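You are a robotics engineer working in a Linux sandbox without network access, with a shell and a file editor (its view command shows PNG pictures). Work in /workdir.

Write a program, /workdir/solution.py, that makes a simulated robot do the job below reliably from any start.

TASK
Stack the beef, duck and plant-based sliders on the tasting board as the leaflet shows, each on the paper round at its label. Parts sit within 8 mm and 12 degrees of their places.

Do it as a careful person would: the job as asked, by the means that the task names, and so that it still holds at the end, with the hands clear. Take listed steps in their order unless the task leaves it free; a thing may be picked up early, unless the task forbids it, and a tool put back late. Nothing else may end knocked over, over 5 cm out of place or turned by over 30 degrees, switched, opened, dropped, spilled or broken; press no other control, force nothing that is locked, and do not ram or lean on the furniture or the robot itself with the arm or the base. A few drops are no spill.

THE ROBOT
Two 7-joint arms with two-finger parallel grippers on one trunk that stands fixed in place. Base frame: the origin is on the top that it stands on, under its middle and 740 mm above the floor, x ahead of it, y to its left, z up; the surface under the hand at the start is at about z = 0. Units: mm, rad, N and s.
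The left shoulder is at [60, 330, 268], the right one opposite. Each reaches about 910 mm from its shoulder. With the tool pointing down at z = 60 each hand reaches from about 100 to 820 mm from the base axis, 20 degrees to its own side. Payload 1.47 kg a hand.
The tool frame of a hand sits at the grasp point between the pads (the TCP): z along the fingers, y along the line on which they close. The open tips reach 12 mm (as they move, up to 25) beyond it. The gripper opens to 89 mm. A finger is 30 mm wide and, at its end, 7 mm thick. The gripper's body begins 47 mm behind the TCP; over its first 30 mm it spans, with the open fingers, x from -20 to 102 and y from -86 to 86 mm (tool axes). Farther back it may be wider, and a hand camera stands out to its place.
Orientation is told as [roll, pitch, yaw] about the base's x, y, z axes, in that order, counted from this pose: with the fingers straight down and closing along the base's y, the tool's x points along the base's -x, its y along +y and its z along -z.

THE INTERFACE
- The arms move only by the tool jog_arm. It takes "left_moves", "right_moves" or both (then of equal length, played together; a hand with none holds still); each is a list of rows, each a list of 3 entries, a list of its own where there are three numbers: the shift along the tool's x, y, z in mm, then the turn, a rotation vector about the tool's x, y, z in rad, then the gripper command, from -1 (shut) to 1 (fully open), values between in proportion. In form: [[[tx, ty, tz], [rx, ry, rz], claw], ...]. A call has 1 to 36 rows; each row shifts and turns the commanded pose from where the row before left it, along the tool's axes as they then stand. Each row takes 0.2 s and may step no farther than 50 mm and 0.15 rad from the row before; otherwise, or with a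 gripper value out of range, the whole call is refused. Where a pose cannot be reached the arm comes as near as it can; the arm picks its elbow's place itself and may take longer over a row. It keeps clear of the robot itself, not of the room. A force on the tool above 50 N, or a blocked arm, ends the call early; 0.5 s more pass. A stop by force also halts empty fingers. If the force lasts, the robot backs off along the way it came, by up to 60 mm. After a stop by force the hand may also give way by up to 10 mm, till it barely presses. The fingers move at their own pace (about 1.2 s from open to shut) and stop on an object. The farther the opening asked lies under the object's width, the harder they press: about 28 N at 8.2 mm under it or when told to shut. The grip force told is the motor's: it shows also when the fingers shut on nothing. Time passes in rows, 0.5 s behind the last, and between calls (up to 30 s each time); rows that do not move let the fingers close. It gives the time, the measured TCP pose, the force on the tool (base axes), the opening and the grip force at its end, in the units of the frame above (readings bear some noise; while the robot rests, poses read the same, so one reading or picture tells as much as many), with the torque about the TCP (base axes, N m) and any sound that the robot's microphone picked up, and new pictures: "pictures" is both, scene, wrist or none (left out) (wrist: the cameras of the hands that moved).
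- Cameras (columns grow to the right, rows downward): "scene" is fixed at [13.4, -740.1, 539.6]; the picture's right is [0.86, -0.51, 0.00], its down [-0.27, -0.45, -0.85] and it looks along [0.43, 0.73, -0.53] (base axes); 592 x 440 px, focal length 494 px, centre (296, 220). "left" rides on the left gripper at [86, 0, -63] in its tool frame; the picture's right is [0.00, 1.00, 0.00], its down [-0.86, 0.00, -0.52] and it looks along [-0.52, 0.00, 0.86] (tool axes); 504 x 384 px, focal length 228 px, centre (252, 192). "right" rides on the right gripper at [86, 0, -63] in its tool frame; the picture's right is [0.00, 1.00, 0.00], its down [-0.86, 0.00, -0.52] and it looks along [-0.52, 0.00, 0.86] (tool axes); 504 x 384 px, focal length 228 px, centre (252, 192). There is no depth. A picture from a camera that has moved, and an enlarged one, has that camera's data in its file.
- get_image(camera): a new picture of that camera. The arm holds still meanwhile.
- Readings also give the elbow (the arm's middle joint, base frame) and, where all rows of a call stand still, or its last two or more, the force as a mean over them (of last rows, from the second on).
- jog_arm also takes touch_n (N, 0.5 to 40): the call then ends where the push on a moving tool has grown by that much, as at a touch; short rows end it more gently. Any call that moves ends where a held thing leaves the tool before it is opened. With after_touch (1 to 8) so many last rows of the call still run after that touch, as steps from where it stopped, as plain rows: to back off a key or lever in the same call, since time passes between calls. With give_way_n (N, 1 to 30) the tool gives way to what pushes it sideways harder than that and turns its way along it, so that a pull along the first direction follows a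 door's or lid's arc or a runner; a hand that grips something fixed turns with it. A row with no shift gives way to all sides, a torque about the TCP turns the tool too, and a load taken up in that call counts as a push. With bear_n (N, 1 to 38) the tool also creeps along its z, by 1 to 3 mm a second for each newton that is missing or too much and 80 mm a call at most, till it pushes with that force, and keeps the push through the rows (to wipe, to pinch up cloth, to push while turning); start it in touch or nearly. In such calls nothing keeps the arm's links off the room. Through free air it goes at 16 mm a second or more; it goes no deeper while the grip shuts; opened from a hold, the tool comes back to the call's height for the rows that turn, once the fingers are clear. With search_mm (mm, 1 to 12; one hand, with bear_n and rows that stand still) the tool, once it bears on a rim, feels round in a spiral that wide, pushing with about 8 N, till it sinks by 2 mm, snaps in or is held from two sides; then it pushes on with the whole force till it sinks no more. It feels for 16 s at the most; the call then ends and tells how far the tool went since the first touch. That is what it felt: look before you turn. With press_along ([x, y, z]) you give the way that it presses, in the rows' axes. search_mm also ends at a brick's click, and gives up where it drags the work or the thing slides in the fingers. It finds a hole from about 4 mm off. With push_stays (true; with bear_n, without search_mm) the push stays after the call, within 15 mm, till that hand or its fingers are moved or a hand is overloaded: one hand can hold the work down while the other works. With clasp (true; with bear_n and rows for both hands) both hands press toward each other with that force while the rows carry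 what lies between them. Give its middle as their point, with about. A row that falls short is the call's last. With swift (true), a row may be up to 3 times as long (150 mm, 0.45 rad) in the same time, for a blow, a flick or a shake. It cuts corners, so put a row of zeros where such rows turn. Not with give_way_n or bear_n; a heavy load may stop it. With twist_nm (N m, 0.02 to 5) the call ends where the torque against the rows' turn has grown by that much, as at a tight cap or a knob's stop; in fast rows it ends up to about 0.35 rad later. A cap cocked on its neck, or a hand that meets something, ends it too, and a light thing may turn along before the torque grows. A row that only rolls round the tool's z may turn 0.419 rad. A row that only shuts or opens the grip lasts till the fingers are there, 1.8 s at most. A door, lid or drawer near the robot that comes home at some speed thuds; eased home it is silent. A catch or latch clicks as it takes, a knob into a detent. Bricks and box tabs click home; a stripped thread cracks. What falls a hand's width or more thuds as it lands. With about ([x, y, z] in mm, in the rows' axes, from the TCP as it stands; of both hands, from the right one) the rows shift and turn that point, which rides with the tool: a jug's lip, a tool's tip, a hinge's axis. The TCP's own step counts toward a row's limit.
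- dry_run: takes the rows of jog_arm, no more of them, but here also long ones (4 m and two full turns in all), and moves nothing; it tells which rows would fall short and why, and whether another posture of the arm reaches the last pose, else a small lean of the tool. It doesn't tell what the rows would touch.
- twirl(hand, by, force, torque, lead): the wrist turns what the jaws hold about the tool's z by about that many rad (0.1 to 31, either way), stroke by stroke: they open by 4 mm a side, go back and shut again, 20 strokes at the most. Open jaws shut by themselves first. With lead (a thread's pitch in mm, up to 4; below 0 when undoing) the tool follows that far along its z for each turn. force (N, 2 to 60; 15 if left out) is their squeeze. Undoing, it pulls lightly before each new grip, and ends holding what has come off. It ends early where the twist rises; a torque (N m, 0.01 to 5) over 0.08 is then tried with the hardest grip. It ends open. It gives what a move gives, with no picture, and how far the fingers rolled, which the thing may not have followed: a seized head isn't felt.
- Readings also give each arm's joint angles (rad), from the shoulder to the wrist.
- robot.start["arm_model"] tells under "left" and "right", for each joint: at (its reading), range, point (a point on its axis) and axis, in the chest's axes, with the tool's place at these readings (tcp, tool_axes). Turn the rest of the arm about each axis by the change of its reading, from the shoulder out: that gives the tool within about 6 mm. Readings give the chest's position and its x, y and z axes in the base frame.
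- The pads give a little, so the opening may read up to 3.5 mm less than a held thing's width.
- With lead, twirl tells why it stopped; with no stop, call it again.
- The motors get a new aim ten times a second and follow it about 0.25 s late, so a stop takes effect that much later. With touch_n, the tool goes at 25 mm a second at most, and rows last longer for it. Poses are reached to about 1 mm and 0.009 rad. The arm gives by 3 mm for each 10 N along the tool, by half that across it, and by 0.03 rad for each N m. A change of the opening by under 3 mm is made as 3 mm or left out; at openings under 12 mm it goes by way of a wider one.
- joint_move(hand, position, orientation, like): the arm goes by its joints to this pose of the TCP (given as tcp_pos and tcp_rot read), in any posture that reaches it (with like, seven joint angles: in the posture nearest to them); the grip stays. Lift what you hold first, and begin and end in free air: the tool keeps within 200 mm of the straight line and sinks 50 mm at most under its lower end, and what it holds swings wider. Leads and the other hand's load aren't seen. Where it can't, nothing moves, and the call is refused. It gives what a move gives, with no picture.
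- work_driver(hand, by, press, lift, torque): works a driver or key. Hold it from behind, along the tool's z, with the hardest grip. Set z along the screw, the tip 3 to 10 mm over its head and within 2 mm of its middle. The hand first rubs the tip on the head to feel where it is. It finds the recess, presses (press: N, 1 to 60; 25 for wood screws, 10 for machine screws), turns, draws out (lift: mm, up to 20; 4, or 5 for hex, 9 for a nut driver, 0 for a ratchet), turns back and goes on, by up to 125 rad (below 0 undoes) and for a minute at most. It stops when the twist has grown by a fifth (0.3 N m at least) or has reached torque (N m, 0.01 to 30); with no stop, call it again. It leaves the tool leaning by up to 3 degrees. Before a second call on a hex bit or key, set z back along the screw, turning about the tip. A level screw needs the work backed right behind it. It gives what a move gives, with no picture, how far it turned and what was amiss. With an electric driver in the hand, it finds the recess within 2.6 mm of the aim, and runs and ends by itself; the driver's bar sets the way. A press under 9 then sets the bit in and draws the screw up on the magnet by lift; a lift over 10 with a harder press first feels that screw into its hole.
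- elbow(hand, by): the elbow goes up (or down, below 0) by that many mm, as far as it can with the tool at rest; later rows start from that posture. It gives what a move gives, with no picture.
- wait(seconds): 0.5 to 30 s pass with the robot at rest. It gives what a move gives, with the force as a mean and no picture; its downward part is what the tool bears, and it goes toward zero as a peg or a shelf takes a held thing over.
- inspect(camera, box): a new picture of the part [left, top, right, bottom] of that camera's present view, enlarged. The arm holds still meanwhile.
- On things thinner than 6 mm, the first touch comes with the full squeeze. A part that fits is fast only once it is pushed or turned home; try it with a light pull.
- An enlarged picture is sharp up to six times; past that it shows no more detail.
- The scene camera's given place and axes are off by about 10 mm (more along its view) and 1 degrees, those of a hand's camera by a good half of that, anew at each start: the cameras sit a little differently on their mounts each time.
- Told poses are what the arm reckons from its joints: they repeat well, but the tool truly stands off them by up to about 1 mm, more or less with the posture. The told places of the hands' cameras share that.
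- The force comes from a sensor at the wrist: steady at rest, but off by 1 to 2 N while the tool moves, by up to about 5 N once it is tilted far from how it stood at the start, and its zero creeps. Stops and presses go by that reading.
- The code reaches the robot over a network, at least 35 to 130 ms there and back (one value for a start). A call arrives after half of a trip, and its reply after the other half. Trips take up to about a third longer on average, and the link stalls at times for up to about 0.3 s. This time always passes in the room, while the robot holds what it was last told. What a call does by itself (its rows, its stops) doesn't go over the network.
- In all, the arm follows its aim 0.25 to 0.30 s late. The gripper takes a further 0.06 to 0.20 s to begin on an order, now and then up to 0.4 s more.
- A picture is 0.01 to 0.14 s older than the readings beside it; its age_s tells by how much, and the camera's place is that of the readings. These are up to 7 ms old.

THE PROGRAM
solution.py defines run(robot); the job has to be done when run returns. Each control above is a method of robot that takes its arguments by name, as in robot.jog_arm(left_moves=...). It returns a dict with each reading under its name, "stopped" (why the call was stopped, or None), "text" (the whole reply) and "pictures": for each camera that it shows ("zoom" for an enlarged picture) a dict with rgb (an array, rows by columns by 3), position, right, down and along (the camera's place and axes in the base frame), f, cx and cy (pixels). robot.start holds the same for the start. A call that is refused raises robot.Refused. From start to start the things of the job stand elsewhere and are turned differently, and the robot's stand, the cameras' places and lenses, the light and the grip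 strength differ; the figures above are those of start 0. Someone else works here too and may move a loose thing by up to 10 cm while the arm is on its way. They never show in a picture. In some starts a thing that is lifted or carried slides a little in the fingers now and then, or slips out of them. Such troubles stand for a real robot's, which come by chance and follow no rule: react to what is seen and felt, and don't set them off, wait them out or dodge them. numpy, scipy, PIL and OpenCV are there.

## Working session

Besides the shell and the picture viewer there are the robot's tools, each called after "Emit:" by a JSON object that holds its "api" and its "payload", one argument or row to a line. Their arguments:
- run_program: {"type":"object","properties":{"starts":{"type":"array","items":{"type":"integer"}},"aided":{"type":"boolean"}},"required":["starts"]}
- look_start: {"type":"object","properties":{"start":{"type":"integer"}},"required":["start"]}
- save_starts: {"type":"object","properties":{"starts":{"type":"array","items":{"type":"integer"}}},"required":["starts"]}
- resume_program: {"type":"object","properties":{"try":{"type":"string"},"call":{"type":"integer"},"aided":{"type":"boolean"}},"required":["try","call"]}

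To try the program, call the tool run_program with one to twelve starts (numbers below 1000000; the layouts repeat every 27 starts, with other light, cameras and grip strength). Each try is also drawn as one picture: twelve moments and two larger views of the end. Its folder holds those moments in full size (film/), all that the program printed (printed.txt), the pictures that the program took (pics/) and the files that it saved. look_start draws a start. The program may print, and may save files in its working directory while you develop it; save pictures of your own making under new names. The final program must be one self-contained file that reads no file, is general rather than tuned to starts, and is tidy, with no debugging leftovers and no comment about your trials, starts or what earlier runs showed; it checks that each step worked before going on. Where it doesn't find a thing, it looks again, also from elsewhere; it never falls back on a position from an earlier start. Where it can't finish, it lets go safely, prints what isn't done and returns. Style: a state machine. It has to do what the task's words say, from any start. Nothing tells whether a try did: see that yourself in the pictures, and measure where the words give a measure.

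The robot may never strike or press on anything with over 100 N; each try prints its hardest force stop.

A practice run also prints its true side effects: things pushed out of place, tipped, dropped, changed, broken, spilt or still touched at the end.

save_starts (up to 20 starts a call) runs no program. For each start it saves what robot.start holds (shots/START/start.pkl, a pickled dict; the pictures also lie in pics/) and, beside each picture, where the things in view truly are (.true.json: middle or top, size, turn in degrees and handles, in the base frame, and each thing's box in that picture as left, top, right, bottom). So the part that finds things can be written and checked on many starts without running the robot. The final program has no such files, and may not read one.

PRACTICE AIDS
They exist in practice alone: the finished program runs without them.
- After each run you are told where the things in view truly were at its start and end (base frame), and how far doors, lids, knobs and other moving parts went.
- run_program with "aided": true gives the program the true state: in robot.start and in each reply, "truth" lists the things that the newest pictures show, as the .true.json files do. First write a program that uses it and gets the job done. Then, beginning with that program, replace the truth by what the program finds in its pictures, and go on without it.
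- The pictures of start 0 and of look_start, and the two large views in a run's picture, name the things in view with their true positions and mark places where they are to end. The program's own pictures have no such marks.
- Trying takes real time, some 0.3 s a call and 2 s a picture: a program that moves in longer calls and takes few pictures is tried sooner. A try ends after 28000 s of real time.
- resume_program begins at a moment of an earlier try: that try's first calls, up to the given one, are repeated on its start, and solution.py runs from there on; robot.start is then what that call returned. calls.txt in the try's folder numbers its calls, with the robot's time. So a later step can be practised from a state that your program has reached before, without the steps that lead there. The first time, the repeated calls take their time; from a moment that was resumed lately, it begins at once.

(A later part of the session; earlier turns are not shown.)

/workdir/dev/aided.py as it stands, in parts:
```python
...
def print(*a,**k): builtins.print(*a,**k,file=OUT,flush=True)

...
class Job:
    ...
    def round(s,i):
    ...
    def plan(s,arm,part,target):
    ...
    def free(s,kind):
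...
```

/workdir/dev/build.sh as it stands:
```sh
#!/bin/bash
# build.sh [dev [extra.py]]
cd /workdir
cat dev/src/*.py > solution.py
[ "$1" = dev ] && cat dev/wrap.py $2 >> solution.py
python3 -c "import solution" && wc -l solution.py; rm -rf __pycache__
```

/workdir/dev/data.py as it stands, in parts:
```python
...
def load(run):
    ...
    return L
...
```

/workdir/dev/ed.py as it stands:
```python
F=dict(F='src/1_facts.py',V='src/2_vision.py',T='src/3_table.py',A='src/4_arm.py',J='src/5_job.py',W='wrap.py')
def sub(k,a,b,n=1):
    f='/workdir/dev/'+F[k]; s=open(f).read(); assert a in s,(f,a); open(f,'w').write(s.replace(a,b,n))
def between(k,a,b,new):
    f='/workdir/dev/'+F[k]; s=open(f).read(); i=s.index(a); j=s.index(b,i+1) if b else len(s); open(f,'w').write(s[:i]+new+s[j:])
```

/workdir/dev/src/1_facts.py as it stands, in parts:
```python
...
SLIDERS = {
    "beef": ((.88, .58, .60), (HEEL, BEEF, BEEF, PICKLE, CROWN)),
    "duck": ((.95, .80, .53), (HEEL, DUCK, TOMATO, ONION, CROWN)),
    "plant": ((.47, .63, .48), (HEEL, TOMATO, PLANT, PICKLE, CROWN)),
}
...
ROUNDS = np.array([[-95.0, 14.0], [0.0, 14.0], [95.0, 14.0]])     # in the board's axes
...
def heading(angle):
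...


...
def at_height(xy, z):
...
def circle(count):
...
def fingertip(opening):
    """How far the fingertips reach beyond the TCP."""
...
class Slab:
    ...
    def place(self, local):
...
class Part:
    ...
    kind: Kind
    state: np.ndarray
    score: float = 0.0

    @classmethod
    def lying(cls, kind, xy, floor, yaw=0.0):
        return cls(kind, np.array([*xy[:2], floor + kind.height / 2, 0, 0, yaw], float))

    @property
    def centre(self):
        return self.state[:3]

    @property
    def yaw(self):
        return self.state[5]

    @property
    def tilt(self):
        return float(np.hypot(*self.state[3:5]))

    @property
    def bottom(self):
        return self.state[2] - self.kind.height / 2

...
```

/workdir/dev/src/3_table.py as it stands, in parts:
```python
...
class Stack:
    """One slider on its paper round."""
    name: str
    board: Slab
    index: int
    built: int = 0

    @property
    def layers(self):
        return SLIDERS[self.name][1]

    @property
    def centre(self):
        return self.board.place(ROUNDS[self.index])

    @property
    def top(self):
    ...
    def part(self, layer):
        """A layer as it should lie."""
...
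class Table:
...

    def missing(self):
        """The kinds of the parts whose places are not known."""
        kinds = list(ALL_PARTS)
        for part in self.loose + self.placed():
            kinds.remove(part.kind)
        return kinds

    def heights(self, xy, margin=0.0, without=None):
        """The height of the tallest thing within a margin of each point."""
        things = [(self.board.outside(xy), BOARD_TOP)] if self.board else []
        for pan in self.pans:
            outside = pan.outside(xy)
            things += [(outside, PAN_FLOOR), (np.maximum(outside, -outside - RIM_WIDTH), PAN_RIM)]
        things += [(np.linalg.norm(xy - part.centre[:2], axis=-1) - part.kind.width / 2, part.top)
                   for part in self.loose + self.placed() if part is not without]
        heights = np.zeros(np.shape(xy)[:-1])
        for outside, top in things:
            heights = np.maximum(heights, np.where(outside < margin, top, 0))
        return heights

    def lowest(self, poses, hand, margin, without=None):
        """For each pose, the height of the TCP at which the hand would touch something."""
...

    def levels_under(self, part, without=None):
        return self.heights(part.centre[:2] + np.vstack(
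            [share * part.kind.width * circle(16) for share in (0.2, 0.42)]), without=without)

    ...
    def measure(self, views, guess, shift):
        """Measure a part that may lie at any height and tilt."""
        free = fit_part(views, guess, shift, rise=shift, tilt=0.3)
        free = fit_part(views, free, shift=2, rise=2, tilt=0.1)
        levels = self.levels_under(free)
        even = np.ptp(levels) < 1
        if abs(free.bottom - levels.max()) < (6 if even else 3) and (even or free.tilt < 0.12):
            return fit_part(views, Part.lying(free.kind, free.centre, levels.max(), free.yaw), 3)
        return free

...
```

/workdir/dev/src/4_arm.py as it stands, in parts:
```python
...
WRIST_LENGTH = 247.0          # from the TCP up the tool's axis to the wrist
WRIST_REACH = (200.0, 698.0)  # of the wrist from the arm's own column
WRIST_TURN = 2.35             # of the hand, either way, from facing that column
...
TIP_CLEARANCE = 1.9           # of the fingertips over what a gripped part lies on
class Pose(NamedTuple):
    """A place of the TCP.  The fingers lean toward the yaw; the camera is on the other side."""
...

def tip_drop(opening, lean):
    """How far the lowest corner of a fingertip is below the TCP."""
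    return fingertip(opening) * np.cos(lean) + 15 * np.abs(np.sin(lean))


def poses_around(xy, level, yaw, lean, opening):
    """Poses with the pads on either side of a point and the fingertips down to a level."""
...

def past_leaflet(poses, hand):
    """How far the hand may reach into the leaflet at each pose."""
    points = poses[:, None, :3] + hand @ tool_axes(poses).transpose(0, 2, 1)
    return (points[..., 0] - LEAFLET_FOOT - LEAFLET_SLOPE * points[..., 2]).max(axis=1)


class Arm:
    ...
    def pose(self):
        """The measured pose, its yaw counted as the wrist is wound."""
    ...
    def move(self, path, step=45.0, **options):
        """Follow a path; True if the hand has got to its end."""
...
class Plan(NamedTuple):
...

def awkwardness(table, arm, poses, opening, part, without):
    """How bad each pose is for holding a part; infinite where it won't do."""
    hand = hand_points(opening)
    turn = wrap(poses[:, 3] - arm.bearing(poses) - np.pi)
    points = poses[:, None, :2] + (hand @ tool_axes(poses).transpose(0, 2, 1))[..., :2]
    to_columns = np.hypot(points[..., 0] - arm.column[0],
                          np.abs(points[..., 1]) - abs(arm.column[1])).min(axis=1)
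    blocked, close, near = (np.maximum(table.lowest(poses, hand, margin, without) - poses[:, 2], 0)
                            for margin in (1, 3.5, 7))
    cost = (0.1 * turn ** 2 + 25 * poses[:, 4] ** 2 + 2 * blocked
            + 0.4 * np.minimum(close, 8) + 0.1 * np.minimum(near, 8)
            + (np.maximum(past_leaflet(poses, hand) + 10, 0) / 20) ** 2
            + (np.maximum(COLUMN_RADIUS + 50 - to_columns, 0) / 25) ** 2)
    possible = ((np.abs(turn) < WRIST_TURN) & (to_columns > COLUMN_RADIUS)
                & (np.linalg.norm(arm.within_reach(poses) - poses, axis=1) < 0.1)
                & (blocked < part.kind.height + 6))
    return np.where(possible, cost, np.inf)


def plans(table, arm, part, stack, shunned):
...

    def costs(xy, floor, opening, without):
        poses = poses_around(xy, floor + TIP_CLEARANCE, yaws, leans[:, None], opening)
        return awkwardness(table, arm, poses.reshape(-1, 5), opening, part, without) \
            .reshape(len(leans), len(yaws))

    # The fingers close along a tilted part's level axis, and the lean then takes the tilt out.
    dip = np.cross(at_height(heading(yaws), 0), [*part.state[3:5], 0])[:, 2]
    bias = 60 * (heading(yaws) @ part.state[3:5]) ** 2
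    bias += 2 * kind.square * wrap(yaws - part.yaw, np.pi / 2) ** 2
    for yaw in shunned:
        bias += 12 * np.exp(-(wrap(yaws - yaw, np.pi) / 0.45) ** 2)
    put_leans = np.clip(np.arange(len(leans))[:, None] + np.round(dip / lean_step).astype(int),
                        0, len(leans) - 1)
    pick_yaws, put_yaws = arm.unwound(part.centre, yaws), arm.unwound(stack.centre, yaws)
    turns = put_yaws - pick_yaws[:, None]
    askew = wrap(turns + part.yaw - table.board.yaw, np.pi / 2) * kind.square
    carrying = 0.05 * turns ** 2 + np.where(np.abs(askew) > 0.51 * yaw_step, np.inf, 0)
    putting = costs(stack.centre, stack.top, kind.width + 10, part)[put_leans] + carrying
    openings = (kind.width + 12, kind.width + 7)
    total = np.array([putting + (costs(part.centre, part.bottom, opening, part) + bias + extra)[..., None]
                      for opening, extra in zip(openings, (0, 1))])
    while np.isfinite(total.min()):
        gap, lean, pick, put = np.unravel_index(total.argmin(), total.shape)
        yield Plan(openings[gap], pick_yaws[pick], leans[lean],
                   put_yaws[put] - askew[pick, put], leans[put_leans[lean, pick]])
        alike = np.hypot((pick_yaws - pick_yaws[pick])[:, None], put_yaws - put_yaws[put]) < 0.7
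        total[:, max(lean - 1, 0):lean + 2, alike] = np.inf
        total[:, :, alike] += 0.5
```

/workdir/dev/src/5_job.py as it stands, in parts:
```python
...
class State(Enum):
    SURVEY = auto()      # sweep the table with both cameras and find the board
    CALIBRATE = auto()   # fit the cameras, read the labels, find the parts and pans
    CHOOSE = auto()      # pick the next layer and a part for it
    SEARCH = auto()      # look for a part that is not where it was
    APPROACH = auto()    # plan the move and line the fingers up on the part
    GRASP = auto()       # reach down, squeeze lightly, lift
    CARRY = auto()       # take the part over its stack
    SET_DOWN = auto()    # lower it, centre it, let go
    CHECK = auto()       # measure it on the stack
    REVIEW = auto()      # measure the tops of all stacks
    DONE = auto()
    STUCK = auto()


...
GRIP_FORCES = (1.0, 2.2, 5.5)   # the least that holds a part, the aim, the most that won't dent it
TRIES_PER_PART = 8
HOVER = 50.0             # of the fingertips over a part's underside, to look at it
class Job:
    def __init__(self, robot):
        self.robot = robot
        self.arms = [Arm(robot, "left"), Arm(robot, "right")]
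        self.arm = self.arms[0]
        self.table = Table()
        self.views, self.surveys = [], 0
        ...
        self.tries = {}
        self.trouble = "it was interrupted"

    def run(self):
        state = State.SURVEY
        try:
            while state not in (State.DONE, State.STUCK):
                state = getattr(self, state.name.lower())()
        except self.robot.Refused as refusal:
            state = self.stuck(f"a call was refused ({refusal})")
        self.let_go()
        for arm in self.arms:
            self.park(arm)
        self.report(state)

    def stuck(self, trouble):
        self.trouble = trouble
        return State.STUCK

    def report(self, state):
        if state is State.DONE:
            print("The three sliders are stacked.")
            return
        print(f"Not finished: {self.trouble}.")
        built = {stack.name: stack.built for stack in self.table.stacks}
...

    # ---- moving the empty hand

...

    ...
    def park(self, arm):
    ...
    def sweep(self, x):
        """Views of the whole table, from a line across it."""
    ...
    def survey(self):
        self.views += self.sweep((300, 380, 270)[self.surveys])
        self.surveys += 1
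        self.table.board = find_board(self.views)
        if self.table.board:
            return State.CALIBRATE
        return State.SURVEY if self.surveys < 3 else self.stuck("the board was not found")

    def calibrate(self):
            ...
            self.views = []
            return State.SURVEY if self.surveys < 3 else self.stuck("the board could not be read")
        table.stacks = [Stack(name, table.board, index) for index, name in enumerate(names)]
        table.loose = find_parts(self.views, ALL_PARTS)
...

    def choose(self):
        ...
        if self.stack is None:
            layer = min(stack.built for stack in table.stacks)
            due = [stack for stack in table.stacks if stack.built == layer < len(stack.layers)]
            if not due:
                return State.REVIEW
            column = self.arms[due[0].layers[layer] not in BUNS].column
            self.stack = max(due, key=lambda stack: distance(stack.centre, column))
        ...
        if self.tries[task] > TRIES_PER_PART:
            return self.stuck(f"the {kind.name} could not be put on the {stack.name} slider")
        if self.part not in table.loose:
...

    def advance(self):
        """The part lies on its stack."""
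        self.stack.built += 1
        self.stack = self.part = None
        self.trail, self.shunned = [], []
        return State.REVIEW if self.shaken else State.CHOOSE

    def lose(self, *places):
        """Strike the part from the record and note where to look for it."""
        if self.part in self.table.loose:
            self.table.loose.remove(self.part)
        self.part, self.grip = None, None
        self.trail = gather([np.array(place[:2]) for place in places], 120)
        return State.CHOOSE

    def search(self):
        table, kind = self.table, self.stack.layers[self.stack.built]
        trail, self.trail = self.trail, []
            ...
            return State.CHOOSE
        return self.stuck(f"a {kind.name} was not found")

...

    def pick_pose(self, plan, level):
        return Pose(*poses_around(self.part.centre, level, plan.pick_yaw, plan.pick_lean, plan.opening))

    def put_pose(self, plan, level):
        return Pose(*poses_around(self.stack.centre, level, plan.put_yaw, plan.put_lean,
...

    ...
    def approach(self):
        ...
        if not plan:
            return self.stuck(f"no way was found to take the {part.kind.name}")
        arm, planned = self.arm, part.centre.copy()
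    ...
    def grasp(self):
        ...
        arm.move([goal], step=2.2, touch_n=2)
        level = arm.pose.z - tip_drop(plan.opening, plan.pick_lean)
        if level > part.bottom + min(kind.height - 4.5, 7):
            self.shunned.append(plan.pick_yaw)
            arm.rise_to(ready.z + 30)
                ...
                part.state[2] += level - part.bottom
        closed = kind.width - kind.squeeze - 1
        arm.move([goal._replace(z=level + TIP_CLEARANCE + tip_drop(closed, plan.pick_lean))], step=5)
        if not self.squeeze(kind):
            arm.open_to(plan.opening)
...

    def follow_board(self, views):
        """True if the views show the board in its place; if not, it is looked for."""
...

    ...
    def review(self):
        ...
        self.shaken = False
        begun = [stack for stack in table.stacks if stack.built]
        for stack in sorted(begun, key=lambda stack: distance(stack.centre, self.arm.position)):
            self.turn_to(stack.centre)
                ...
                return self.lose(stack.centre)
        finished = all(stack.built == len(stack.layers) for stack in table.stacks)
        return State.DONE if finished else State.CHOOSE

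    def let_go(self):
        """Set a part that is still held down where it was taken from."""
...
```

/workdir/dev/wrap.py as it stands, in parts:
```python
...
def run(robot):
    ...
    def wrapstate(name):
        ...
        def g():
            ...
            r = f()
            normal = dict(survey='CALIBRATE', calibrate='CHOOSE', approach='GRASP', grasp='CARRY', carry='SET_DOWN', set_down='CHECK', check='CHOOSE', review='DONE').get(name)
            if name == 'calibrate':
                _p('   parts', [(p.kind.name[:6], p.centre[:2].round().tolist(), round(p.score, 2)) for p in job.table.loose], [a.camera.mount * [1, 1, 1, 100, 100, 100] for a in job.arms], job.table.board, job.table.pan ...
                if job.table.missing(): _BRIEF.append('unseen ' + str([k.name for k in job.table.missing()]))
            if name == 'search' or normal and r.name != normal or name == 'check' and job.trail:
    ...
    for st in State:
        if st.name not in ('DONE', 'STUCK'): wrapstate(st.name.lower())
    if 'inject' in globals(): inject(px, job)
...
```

```bash
cd /workdir/dev; cat > /tmp/e1.py <<'E'
import sys; sys.path.insert(0,'/workdir/dev')
from ed import *
sub('T','''        levels = self.levels_under(free)
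        even = np.ptp(levels) < 1
        if abs(free.bottom - levels.max()) < (6 if even else 3) and (even or free.tilt < 0.12):
''','''        levels = self.heights(free.centre[:2] + np.vstack(
            [share * free.kind.width * circle(16) for share in (0.2, 0.42)]))
        gap, even = free.bottom - levels.max(), np.ptp(levels) < 1
        if gap < 2.5 and (gap > -6 if even else gap > -3 and free.tilt < 0.12):
''')
between('T','    def levels_under','    def follow','')
between('T','    def missing','    def heights','')
sub('W','if job.table.missing(): _BRIEF.append(\'unseen \' + str([k.name for k in job.table.missing()]))','if len(job.table.loose) < 15: _BRIEF.append(\'unseen %d\' % (15 - len(job.table.loose)))')
sub('A','WRIST_REACH = (200.0, 698.0)','WRIST_REACH = (210.0, 698.0)')
between('A','def tip_drop','def past_leaflet','''def poses_around(xy, level, yaw, lean, opening, slope=0.0):
    """Poses with the pads on either side of a point and the fingertips down to a plane.

    The plane has that level at the point, and rises toward the yaw by the angle slope.
    """
    yaw, lean, slope = np.broadcast_arrays(yaw, lean, slope)
    own = lean - slope
    ahead = np.clip(40 * own, -6, 6) - fingertip(opening) * np.sin(own)
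    up = fingertip(opening) * np.cos(own) + 15 * np.abs(np.sin(own))
    ahead, up = ahead * np.cos(slope) - up * np.sin(slope), ahead * np.sin(slope) + up * np.cos(slope)
    position = at_height(xy[:2] + heading(yaw) * ahead[..., None], level + up)
    return np.concatenate([position, yaw[..., None], lean[..., None]], axis=-1)


''')
between('A','    def costs(xy','    bias = 60','''    def costs(xy, floor, opening, slope=0.0):
        poses = poses_around(xy, floor + TIP_CLEARANCE, yaws, leans[:, None], opening, slope)
        return awkwardness(table, arm, poses.reshape(-1, 5), opening, part).reshape(len(leans), -1)

    # The fingers close along a tilted part's level axis, and the lean then takes the tilt out.
    slopes = np.cross([*part.state[3:5], 0], at_height(heading(yaws), 0))[:, 2]
''')
sub('A','''np.arange(len(leans))[:, None] + np.round(dip / lean_step).astype(int),''','''np.arange(len(leans))[:, None] - np.round(slopes / lean_step).astype(int),''')
between('A','    putting = costs','    while np.isfinite','''    putting = costs(stack.centre, stack.top, kind.width + 10)[put_leans] + carrying
    openings = (kind.width + 12, kind.width + 7)
    picking = [costs(part.centre, part.bottom, opening, slopes) + bias + extra
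               for opening, extra in zip(openings, (0, 1))]
    total = np.array(picking)[..., None] + putting
''')
sub('A','def awkwardness(table, arm, poses, opening, part, without):','def awkwardness(table, arm, poses, opening, part):')
sub('A','table.lowest(poses, hand, margin, without) - poses','table.lowest(poses, hand, margin, part) - poses')
between('J','    def pick_pose','    def put_pose','''    def pick_pose(self, plan, level, opening=None):
        return Pose(*poses_around(self.part.centre, level, plan.pick_yaw, plan.pick_lean,
                                  opening or plan.opening, plan.pick_lean - plan.put_lean))

''')
sub('J','''        level = arm.pose.z - tip_drop(plan.opening, plan.pick_lean)
        if level > part.bottom + min(kind.height - 4.5, 7):
''','''        level = arm.pose.z - self.pick_pose(plan, 0).z
        if level > part.bottom + min(kind.height - 6, 7):
''')
sub('J','''        closed = kind.width - kind.squeeze - 1
        arm.move([goal._replace(z=level + TIP_CLEARANCE + tip_drop(closed, plan.pick_lean))], step=5)
''','''        closed = self.pick_pose(plan, level + TIP_CLEARANCE, kind.width - kind.squeeze - 1)
        arm.move([goal._replace(z=closed.z)], step=5)
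''')
E
python3 /tmp/e1.py; grep -n 'tip_drop\|levels_under' src/*.py; sed -n '/^def plans/,$p' src/4_arm.py
```

```text
def plans(table, arm, part, stack, shunned):
    """Distinct ways to bring a part to a stack, the best first."""
    kind, lean_step, yaw_step = part.kind, np.radians(4), np.radians(6)
    leans, yaws = np.arange(-7, 8) * lean_step, np.arange(60) * yaw_step

    def costs(xy, floor, opening, slope=0.0):
        poses = poses_around(xy, floor + TIP_CLEARANCE, yaws, leans[:, None], opening, slope)
        return awkwardness(table, arm, poses.reshape(-1, 5), opening, part).reshape(len(leans), -1)

    # The fingers close along a tilted part's level axis, and the lean then takes the tilt out.
    slopes = np.cross([*part.state[3:5], 0], at_height(heading(yaws), 0))[:, 2]
    bias = 60 * (heading(yaws) @ part.state[3:5]) ** 2
    bias += 2 * kind.square * wrap(yaws - part.yaw, np.pi / 2) ** 2
    for yaw in shunned:
        bias += 12 * np.exp(-(wrap(yaws - yaw, np.pi) / 0.45) ** 2)
    put_leans = np.clip(np.arange(len(leans))[:, None] - np.round(slopes / lean_step).astype(int),
                        0, len(leans) - 1)
    pick_yaws, put_yaws = arm.unwound(part.centre, yaws), arm.unwound(stack.centre, yaws)
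    turns = put_yaws - pick_yaws[:, None]
    askew = wrap(turns + part.yaw - table.board.yaw, np.pi / 2) * kind.square
    carrying = 0.05 * turns ** 2 + np.where(np.abs(askew) > 0.51 * yaw_step, np.inf, 0)
    putting = costs(stack.centre, stack.top, kind.width + 10)[put_leans] + carrying
    openings = (kind.width + 12, kind.width + 7)
    picking = [costs(part.centre, part.bottom, opening, slopes) + bias + extra
               for opening, extra in zip(openings, (0, 1))]
    total = np.array(picking)[..., None] + putting
    while np.isfinite(total.min()):
        gap, lean, pick, put = np.unravel_index(total.argmin(), total.shape)
        yield Plan(openings[gap], pick_yaws[pick], leans[lean],
                   put_yaws[put] - askew[pick, put], leans[put_leans[lean, pick]])
        alike = np.hypot((pick_yaws - pick_yaws[pick])[:, None], put_yaws - put_yaws[put]) < 0.7
        total[:, max(lean - 1, 0):lean + 2, alike] = np.inf
        total[:, :, alike] += 0.5
```

```bash
cd /workdir/dev; cat > /tmp/e2.py <<'E'
import sys; sys.path.insert(0,'/workdir/dev')
from ed import *
sub('T','''    built: int = 0

''','''    built: int = 0
    given_up: bool = False

''')
sub('T','''    @property
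    def centre(self):
        return self.board.place(ROUNDS[self.index])
''','''    @property
    def in_work(self):
        return self.built < len(self.layers) and not self.given_up

    @property
    def centre(self):
        return self.board.place(ROUNDS[self.index])
''')
sub('J','''    DONE = auto()
    STUCK = auto()
''','''    END = auto()
''')
sub('J','TRIES_PER_PART = 8','TRIES_PER_PART = 10')
between('J','''        self.trouble = "it was interrupted"''','    # ---- moving the empty hand','''
    def run(self):
        state = State.SURVEY
        try:
            while state is not State.END:
                state = getattr(self, state.name.lower())()
        except (self.robot.Refused, ValueError) as error:
            print(f"Stopped in state {state.name}: {error}")
        self.let_go()
        for arm in self.arms:
            self.park(arm)
        self.report()

    def report(self):
        built = {stack.name: stack.built for stack in self.table.stacks}
        for name, (_, layers) in SLIDERS.items():
            lacking = ", ".join(kind.name for kind in layers[built.get(name, 0):])
            print(f"The {name} slider " + (f"is not done. It lacks: {lacking}." if lacking
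                                           else "is stacked."))

''')
sub('J','''        if self.table.board:
            return State.CALIBRATE
        return State.SURVEY if self.surveys < 3 else self.stuck("the board was not found")
''','''        return State.CALIBRATE if self.table.board else self.survey_again()

    def survey_again(self):
        if self.surveys < len(SURVEY_LINES):
            return State.SURVEY
        print("The board with its labels was not found.")
        return State.END
''')
sub('J','self.sweep((300, 380, 270)[self.surveys])','self.sweep(SURVEY_LINES[self.surveys])')
sub('J','''TRIES_PER_PART = 10
''','''TRIES_PER_PART = 10
SURVEY_LINES = (300, 380, 270)  # the x of one sweep after the other
''')
sub('J','''            return State.SURVEY if self.surveys < 3 else self.stuck("the board could not be read")
''','''            return self.survey_again()
''')
sub('J','''            layer = min(stack.built for stack in table.stacks)
            due = [stack for stack in table.stacks if stack.built == layer < len(stack.layers)]
            if not due:
                return State.REVIEW
''','''            in_work = [stack for stack in table.stacks if stack.in_work]
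            if not in_work:
                return State.REVIEW
            layer = min(stack.built for stack in in_work)
            due = [stack for stack in in_work if stack.built == layer]
''')
sub('J','''self.stuck(f"the {kind.name} could not be put on the {stack.name} slider")''','''self.give_up(f"The {kind.name} could not be put in its place.")''')
sub('J','''self.stuck(f"a {kind.name} was not found")''','''self.give_up(f"The {kind.name} was not found.")''')
sub('J','''self.stuck(f"no way was found to take the {part.kind.name}")''','''self.give_up(f"No way was found to take the {part.kind.name}.")''')
between('J','    def advance(self):','    def lose','''    def advance(self):
        """The part lies on its stack."""
        self.stack.built += 1
        return self.move_on()

    def give_up(self, trouble):
        """Leave this slider as it is; the others can still be finished."""
        print(trouble)
        self.stack.given_up = True
        return self.move_on()

    def move_on(self):
        self.stack = self.part = None
        self.trail, self.shunned = [], []
        return State.REVIEW if self.shaken else State.CHOOSE

''')
sub('J','''if stack.built]
        for stack in sorted(begun''','''if stack.built and not stack.given_up]
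        for stack in sorted(begun''')
sub('J','''        finished = all(stack.built == len(stack.layers) for stack in table.stacks)
        return State.DONE if finished else State.CHOOSE
''','''        return State.CHOOSE if any(stack.in_work for stack in table.stacks) else State.END
''')
sub('W',"review='DONE'","review='END'")
sub('W',"if st.name not in ('DONE', 'STUCK')","if st.name != 'END'")
E
python3 /tmp/e2.py; grep -n 'stuck\|trouble\|DONE' src/*.py; cat > x_board.py <<'E'
def inject(px, job):
    done = set()
    def hook(px, k):
        if px.state != 'grasp': return
        task = (job.stack.index, job.stack.built)
        shift = {(1, 0): (9, 5, 0.03), (0, 1): (-35, 30, -0.1), (2, 2): (40, -60, 0.15), (1, 4): (-5, 4, 0.0)}.get(task)
        if shift and task not in done:
            done.add(task); b = job.table.board
            b.centre = b.centre + shift[:2]; b.yaw += shift[2]; _BRIEF.append('SHIFT%s #%d' % (task, px.n))
    px.hook = hook
E
./build.sh dev dev/x_drop.py
```

```text
src/5_job.py:192:    def give_up(self, trouble):
src/5_job.py:194:        print(trouble)
1543 solution.py
```

Emit:
{"api": "run_program", "payload": {
  "starts": [12,18,19,20],
  "aided": true
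}}

```text
start 12: the program ran to its end; ended at 1255 s after 901 calls; force stops 0; side effects: none; picture: runs/025_start12/film.png
truly, at the start (base frame, mm): tasting board middle [310.0, 219.0, 8.0], turned -178.0 degrees; slider bun heel middle [288.0, 613.0, 12.0], turned -98.0 degrees; cheddar beef patty middle [182.0, 42.0, 10.0], turned -100.0 degrees; cheddar beef patty middle [235.0, -140.0, 10.0], turned -100.0 degrees; pickle slice middle [152.0, -125.0, 9.0], turned -100.0 degrees; sesame slider crown middle [373.0, 601.0, 18.0], turned -98.0 degrees; slider bun heel middle [277.0, 529.0, 12.0], turned -98.0 degrees; white cheese duck patty middle [334.0, -72.0, 11.0], turned -100.0 degrees; tomato slice middle [265.0, 27.0, 9.0], turned -100.0 degrees; red onion slice middle [250.0, -56.0, 9.0], turned -100.0 degrees; sesame slider crown middle [361.0, 517.0, 18.0], turned -98.0 degrees; slider bun heel middle [265.0, 445.0, 12.0], turned -98.0 degrees; tomato slice middle [319.0, -155.0, 9.0], turned -100.0 degrees; plain plant-based patty middle [167.0, -41.0, 11.0], turned -100.0 degrees; pickle slice middle [349.0, 12.0, 9.0], turned -100.0 degrees; sesame slider crown middle [349.0, 433.0, 18.0], turned -98.0 degrees
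truly, at the end (base frame, mm): tasting board middle [311.0, 209.0, 8.0], turned 180.0 degrees; slider bun heel middle [218.0, 196.0, 24.0], turned -150.0 degrees; cheddar beef patty middle [405.0, 203.0, 37.0], turned -87.0 degrees; cheddar beef patty middle [405.0, 203.0, 48.0], turned -90.0 degrees; pickle slice middle [215.0, 196.0, 60.0], turned -91.0 degrees; sesame slider crown middle [312.0, 196.0, 78.0], turned -120.0 degrees; slider bun heel middle [312.0, 198.0, 24.0], turned -136.0 degrees; white cheese duck patty middle [311.0, 198.0, 38.0], turned -90.0 degrees; tomato slice middle [216.0, 197.0, 37.0], turned -89.0 degrees; red onion slice middle [312.0, 197.0, 59.0], turned -96.0 degrees; sesame slider crown middle [407.0, 196.0, 77.0], turned -134.0 degrees; slider bun heel middle [408.0, 204.0, 24.0], turned -135.0 degrees; tomato slice middle [311.0, 198.0, 50.0], turned -84.0 degrees; plain plant-based patty middle [216.0, 196.0, 49.0], turned -49.0 degrees; pickle slice middle [406.0, 204.0, 58.0], turned -112.0 degrees; sesame slider crown middle [364.0, 301.0, 14.0], turned 112.0 degrees
The bun crown was not found.
The beef slider is stacked.
The duck slider is stacked.
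The plant slider is not done. It lacks: bun crown.
t=1255 calls=901 cpu=87 
 DROP beef1 5/23 carry(beef1 #141) [[236.7  64.1  19.5] tilt 0 score 0.80 err [-0.3  1.1  1.5] ttilt 4] search(beef1 #151) 
 DROP duck1 12/20 carry(duck1 #208) [[324.5 106.6   6.5] tilt 0 score 0.84 err [-0.5  0.6 -0.5] ttilt 0] search(duck1 #218) 
 DROP plant1 4/14 carry(plant1 #275) [[254.8  71.1  13.5] tilt 18 score 0.76 err [-0.2  0.1 -0.5] ttilt 12] search(plant1 #285) 
 DROP beef2 19/27 carry(beef2 #341) [[364.9 121.7   5.5] tilt 0 score 0.79 err [-1.1  0.7 -0.5] ttilt 0] search(beef2 #351) 
 DROP beef3 7/16 carry(beef3 #457) [[400.5  78.4   4.5] tilt 0 score 0.69 err [-0.5  0.4 -0.5] ttilt 0] search(beef3 #467) 
 DROP beef4 10/17 carry(beef4 #575) [[356.2 253.3  17.2] tilt 20 score 0.17 err [ -9.8 -81.7   3.2] ttilt 180] search(beef4 #646) 
 DROP duck4 0/27 carry(duck4 #709) [[375.6 584.3  18. ] tilt 0 score 0.79 err [-0.4 -0.7  0. ] ttilt 0] search(duck4 #723) review(beef4 #768) [[406.7 203.2  76.1] tilt 13 score 0.75 err [ 0.7  0.2 -0.9] ttilt 0] search(beef4 #778) [[415.3 217.9  31.9] tilt 11 score 0.36 err [  8.3  21.9 -45.1] ttilt 0] [[306.8 218.5  23.5] tilt 21 score 0.37 err [ -5.2  22.5 -54.5] ttilt 0] [[429.2 217.7  29. ] tilt 28 score 0.30 err [ 22.2  21.7 -48. ] ttilt 0] search( #892)

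start 18: the program ran to its end; ended at 1100 s after 796 calls; force stops 0; side effects: none; picture: runs/025_start18/film.png
truly, at the start (base frame, mm): tasting board middle [272.0, 67.0, 8.0], turned 2.0 degrees; slider bun heel middle [340.0, 438.0, 12.0], turned -100.0 degrees; cheddar beef patty middle [223.0, -86.0, 10.0], turned -103.0 degrees; cheddar beef patty middle [269.0, -270.0, 10.0], turned -103.0 degrees; sesame slider crown middle [424.0, 423.0, 18.0], turned -100.0 degrees; slider bun heel middle [325.0, 354.0, 12.0], turned -100.0 degrees; white cheese duck patty middle [370.0, -206.0, 11.0], turned -103.0 degrees; tomato slice middle [306.0, -105.0, 9.0], turned -103.0 degrees; red onion slice middle [287.0, -187.0, 9.0], turned -103.0 degrees; sesame slider crown middle [409.0, 339.0, 18.0], turned -100.0 degrees; slider bun heel middle [311.0, 270.0, 12.0], turned -100.0 degrees; tomato slice middle [352.0, -289.0, 9.0], turned -103.0 degrees; plain plant-based patty middle [204.0, -169.0, 11.0], turned -103.0 degrees; pickle slice middle [389.0, -123.0, 9.0], turned -103.0 degrees; sesame slider crown middle [394.0, 256.0, 18.0], turned -100.0 degrees; leaflet middle [608.0, -69.0, 133.0], turned -94.0 degrees
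truly, at the end (base frame, mm): tasting board middle [272.0, 67.0, 8.0], turned 2.0 degrees; slider bun heel middle [176.0, 77.0, 24.0], turned -170.0 degrees; cheddar beef patty middle [176.0, 78.0, 37.0], turned -86.0 degrees; cheddar beef patty middle [175.0, 78.0, 48.0], turned -88.0 degrees; pickle slice middle [175.0, 78.0, 58.0], turned -85.0 degrees; sesame slider crown middle [175.0, 78.0, 77.0], turned -104.0 degrees; slider bun heel middle [271.0, 81.0, 24.0], turned -130.0 degrees; white cheese duck patty middle [270.0, 81.0, 38.0], turned -88.0 degrees; tomato slice middle [365.0, 84.0, 37.0], turned 130.0 degrees; red onion slice middle [271.0, 82.0, 59.0], turned -92.0 degrees; sesame slider crown middle [271.0, 81.0, 78.0], turned -100.0 degrees; slider bun heel middle [366.0, 85.0, 24.0], turned -149.0 degrees; tomato slice middle [271.0, 82.0, 50.0], turned -55.0 degrees; plain plant-based patty middle [365.0, 83.0, 49.0], turned -109.0 degrees; pickle slice middle [366.0, 83.0, 60.0], turned -97.0 degrees; sesame slider crown middle [366.0, 84.0, 79.0], turned 54.0 degrees
The beef slider is stacked.
The duck slider is stacked.
The plant slider is stacked.
t=1100 calls=796 cpu=49 
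 DROP beef0 0/27 carry(beef0 #114) [[338.7 437.3  12. ] tilt 0 score 0.79 err [ 0.7 -0.7  0. ] ttilt 0] search(beef0 #132) 
 DROP plant1 8/15 carry(plant1 #192) [[355.7 -32.    5. ] tilt 0 score 0.70 err [-0.3 -0.   0. ] ttilt 180] search(plant1 #202) 
 DROP duck1 9/22 carry(duck1 #261) [[314.4 -87.   10.5] tilt 0 score 0.85 err [ 0.4 -0.  -0.5] ttilt 0] search(duck1 #271) 
 DROP beef1 4/13 carry(beef1 #328) [[209.3 -39.6  13.9] tilt 12 score 0.82 err [-0.7  0.4 -1.1] ttilt 11] search(beef1 #338) 
 DROP plant2 9/23 carry(plant2 #395) [[292.4 -86.4  11. ] tilt 0 score 0.82 err [-0.6  0.6  0. ] ttilt 0] search(plant2 #405) 
 DROP duck2 8/26 carry(duck2 #462) [[ 327.1 -179.6   12.8] tilt 13 score 0.73 err [ 0.1 -0.6 -1.2] ttilt 12] search(duck2 #476) 
 DROP beef3 2/23 carry(beef3 #605) [[ 185.4 -234.9    8.5] tilt 0 score 0.77 err [ 0.4  0.1 -0.5] ttilt 0] search(beef3 #619) 
 DROP plant4 8/14 carry(plant4 #682) [[248.3 192.   14. ] tilt 0 score 0.73 err [ 0.3 -0.   0. ] ttilt 0] search(plant4 #692)

start 19: the program ran to its end; ended at 1033 s after 737 calls; force stops 0; side effects: none; picture: runs/025_start19/film.png
truly, at the start (base frame, mm): tasting board middle [249.0, 7.0, 8.0], turned 87.0 degrees; slider bun heel middle [253.0, 413.0, 12.0], turned -92.0 degrees; cheddar beef patty middle [264.0, -222.0, 10.0], turned -97.0 degrees; cheddar beef patty middle [326.0, -401.0, 10.0], turned -97.0 degrees; pickle slice middle [242.0, -391.0, 9.0], turned -97.0 degrees; sesame slider crown middle [338.0, 410.0, 18.0], turned -92.0 degrees; slider bun heel middle [250.0, 328.0, 12.0], turned -92.0 degrees; white cheese duck patty middle [421.0, -328.0, 11.0], turned -97.0 degrees; tomato slice middle [348.0, -233.0, 9.0], turned -97.0 degrees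; red onion slice middle [337.0, -317.0, 9.0], turned -97.0 degrees; sesame slider crown middle [335.0, 325.0, 18.0], turned -92.0 degrees; slider bun heel middle [246.0, 243.0, 12.0], turned -92.0 degrees; tomato slice middle [410.0, -412.0, 9.0], turned -97.0 degrees; plain plant-based patty middle [253.0, -306.0, 11.0], turned -97.0 degrees; pickle slice middle [432.0, -244.0, 9.0], turned -97.0 degrees; sesame slider crown middle [331.0, 240.0, 18.0], turned -92.0 degrees
truly, at the end (base frame, mm): tasting board middle [247.0, 5.0, 8.0], turned 87.0 degrees; slider bun heel middle [238.0, 101.0, 24.0], turned -123.0 degrees; cheddar beef patty middle [228.0, -88.0, 37.0], turned -92.0 degrees; cheddar beef patty middle [228.0, -89.0, 48.0], turned -93.0 degrees; sesame slider crown middle [239.0, 104.0, 79.0], turned -152.0 degrees; slider bun heel middle [235.0, 6.0, 24.0], turned -118.0 degrees; white cheese duck patty middle [233.0, 7.0, 38.0], turned -93.0 degrees; tomato slice middle [238.0, 101.0, 37.0], turned -79.0 degrees; red onion slice middle [234.0, 8.0, 59.0], turned -101.0 degrees; sesame slider crown middle [234.0, 8.0, 78.0], turned -58.0 degrees; slider bun heel middle [228.0, -89.0, 24.0], turned -104.0 degrees; tomato slice middle [235.0, 6.0, 50.0], turned -107.0 degrees; plain plant-based patty middle [238.0, 101.0, 49.0], turned -60.0 degrees; pickle slice middle [238.0, 101.0, 60.0], turned -152.0 degrees; sesame slider crown middle [229.0, -89.0, 77.0], turned -110.0 degrees; shallow bun pan middle [292.0, 327.0, 6.0], turned -92.0 degrees
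The beef slider is stacked.
The duck slider is stacked.
The plant slider is stacked.
t=1033 calls=737 cpu=43 
 DROP duck0 6/22 carry(duck0 #90) [[245.4 241.5  12. ] tilt 0 score 0.80 err [ 0.4 -0.5  0. ] ttilt 0] search(duck0 #100) 
 DROP plant0 11/22 carry(plant0 #155) [[246.2 246.2  12. ] tilt 0 score 0.80 err [0.2 0.2 0. ] ttilt 0] search(plant0 #165) 
 DROP plant2 1/35 carry(plant2 #300) [[ 251.2 -300.1   11. ] tilt 0 score 0.78 err [ 0.2 -0.1  0. ] ttilt 0] search(plant2 #314) 
 DROP beef2 15/23 carry(beef2 #398) [[ 259.6 -174.7   16. ] tilt 16 score 0.83 err [ 0.6 -0.7  1. ] ttilt 13] search(beef2 #408) 
 DROP duck3 9/28 carry(duck3 #488) [[ 324.1 -186.8   12.4] tilt 12 score 0.80 err [ 0.1 -0.8 -1.6] ttilt 14] search(duck3 #498) 
 DROP beef3 11/21 carry(beef3 #557) [[ 234.8 -227.8    8.5] tilt 0 score 0.75 err [ 0.8 -0.8 -0.5] ttilt 0] search(beef3 #567) 
 DROP duck4 13/28 carry(duck4 #654) [[328.7  72.7  24.5] tilt 27 score 0.78 err [-0.3 -0.3  0.5] ttilt 29] search(duck4 #664)

start 20: the program ran to its end; ended at 815 s after 613 calls; force stops 0; side effects: none; picture: runs/025_start20/film.png
truly, at the start (base frame, mm): tasting board middle [285.0, 11.0, 8.0], turned 129.0 degrees; cheddar beef patty middle [237.0, -233.0, 10.0], turned -92.0 degrees; cheddar beef patty middle [315.0, -406.0, 10.0], turned -92.0 degrees; pickle slice middle [230.0, -403.0, 9.0], turned -92.0 degrees; sesame slider crown middle [295.0, 440.0, 18.0], turned -88.0 degrees; slider bun heel middle [213.0, 352.0, 12.0], turned -88.0 degrees; white cheese duck patty middle [403.0, -325.0, 11.0], turned -92.0 degrees; tomato slice middle [322.0, -237.0, 9.0], turned -92.0 degrees; red onion slice middle [318.0, -322.0, 9.0], turned -92.0 degrees; sesame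 slider crown middle [298.0, 355.0, 18.0], turned -88.0 degrees; slider bun heel middle [216.0, 267.0, 12.0], turned -88.0 degrees; tomato slice middle [400.0, -410.0, 9.0], turned -92.0 degrees; plain plant-based patty middle [233.0, -318.0, 11.0], turned -92.0 degrees; pickle slice middle [407.0, -240.0, 9.0], turned -92.0 degrees; sesame slider crown middle [301.0, 270.0, 18.0], turned -88.0 degrees; shallow filling pan middle [318.0, -322.0, 6.0], turned -92.0 degrees
truly, at the end (base frame, mm): tasting board middle [285.0, 11.0, 8.0], turned 129.0 degrees; slider bun heel middle [214.0, 76.0, 24.0], turned -163.0 degrees; cheddar beef patty middle [333.0, -72.0, 37.0], turned -52.0 degrees; cheddar beef patty middle [334.0, -71.0, 48.0], turned -142.0 degrees; pickle slice middle [333.0, -71.0, 58.0], turned -55.0 degrees; sesame slider crown middle [214.0, 76.0, 79.0], turned -154.0 degrees; slider bun heel middle [274.0, 2.0, 24.0], turned -123.0 degrees; white cheese duck patty middle [275.0, 3.0, 38.0], turned -51.0 degrees; tomato slice middle [214.0, 76.0, 37.0], turned -79.0 degrees; red onion slice middle [273.0, 4.0, 59.0], turned -69.0 degrees; sesame slider crown middle [274.0, 3.0, 78.0], turned -118.0 degrees; slider bun heel middle [334.0, -72.0, 24.0], turned -99.0 degrees; tomato slice middle [274.0, 2.0, 50.0], turned -56.0 degrees; plain plant-based patty middle [214.0, 76.0, 49.0], turned -41.0 degrees; pickle slice middle [215.0, 81.0, 60.0], turned -97.0 degrees; sesame slider crown middle [334.0, -70.0, 77.0], turned -100.0 degrees
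The beef slider is stacked.
The duck slider is stacked.
The plant slider is stacked.
t=814 calls=613 cpu=32 
 DROP plant0 20/25 carry(plant0 #113) [[199.4 145.   17.8] tilt 28 score 0.75 err [-0.6  0.  -0.2] ttilt 29] search(plant0 #123) 
 DROP duck1 24/29 carry(duck1 #208) [[226.2 -38.3  15.9] tilt 29 score 0.84 err [ 0.2 -1.3 -2.1] ttilt 27] search(duck1 #218) 
 DROP plant2 8/30 carry(plant2 #300) [[ 209.  -210.3   14.1] tilt 11 score 0.77 err [ 0.  -0.3 -0.9] ttilt 8] search(plant2 #310) 
 DROP plant3 6/31 carry(plant3 #418) [[ 344.4 -177.8    9.9] tilt 29 score 0.80 err [-0.6 -1.8 -3.1] ttilt 27] search(plant3 #428) approach(duck3 #475)
```

```bash
cd /workdir/dev; cat > t7.py <<'E'
import sys; from vt import *
L=load(glob.glob('/workdir/runs/'+sys.argv[1])[0]); last=None
for i,l in enumerate(L):
    for t in l['truth']:
        if t['name']=='tasting board':
            c=(t['centre'][:2],t['yaw'])
            if c!=last: print(i,l['n'],l['tag'],l['kind'],c)
            last=c
E
python3 t7.py 025_start12; python3 t7.py 025_start19; grep -n 'board \[' /workdir/runs/025_start12/out.txt | tail -32
```

```text
0 5 survey None ([310.0, 219.0], -178.0)
224 744 carry bun crown ([311.0, 209.0], 180.0)
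0 4 survey None ([249.0, 7.0], 87.0)
187 649 carry bun crown ([247.0, 5.0], 87.0)
383:      board [-0.2  1.1] yaw -0.1 score 0.48
461:      board [ 0.7 -0.4] yaw -0.0 score 0.51
477:      board [0.2 0.4] yaw -0.2 score 0.45
483:      board [0.3 0.8] yaw -0.1 score 0.46
489:      board [-0.3  1. ] yaw -0.0 score 0.47
567:      board [-0.4  1.1] yaw -0.2 score 0.51
583:      board [-0.5  0.9] yaw -0.1 score 0.47
589:      board [0.7 0.8] yaw -0.1 score 0.43
595:      board [-0.   0.3] yaw -0.2 score 0.45
627:      board [-0.6  0.3] yaw 0.0 score 0.45
666:      board [0.2 0.7] yaw 0.0 score 0.51
748:      board [-0.   0.8] yaw 0.1 score 0.45
764:      board [-0.2  0.8] yaw -0.1 score 0.46
770:      board [-0.   0.8] yaw 0.1 score 0.43
776:      board [0.2 0.5] yaw -0.1 score 0.43
804:      board [-0.5  0.5] yaw -0.0 score 0.46
842:      board [0.8 0.9] yaw -0.1 score 0.49
995:      board [0.7 0.3] yaw 0.0 score 0.31
1011:      board [ 0.1 -0.5] yaw 0.1 score 0.41
1017:      board [-0.9 -0.6] yaw -0.4 score 0.36
1023:      board [ 0.4 -0.2] yaw -0.3 score 0.39
1109:      board [ 1.  -8.9] yaw -2.7 score 0.30
1114:      board [0. 0.] yaw 0.0 score 0.37
1133:      board [ 0.  -0.5] yaw -0.3 score 0.34
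1139:      board [1.1 0.8] yaw 0.3 score 0.35
1145:      board [ 0.6 -0.4] yaw -0.1 score 0.37
1190:      board [ 1.2 -0.8] yaw 0.2 score 0.32
1206:      board [ 0.3 -0.8] yaw -0.1 score 0.38
1212:      board [ 0.1 -0.7] yaw -0.5 score 0.34
1218:      board [0.8 0.7] yaw 0.1 score 0.35
1312:      board [-0.2 -0.4] yaw -0.1 score 0.35
1318:      board [ 0.4 -0.6] yaw -0.1 score 0.38
```

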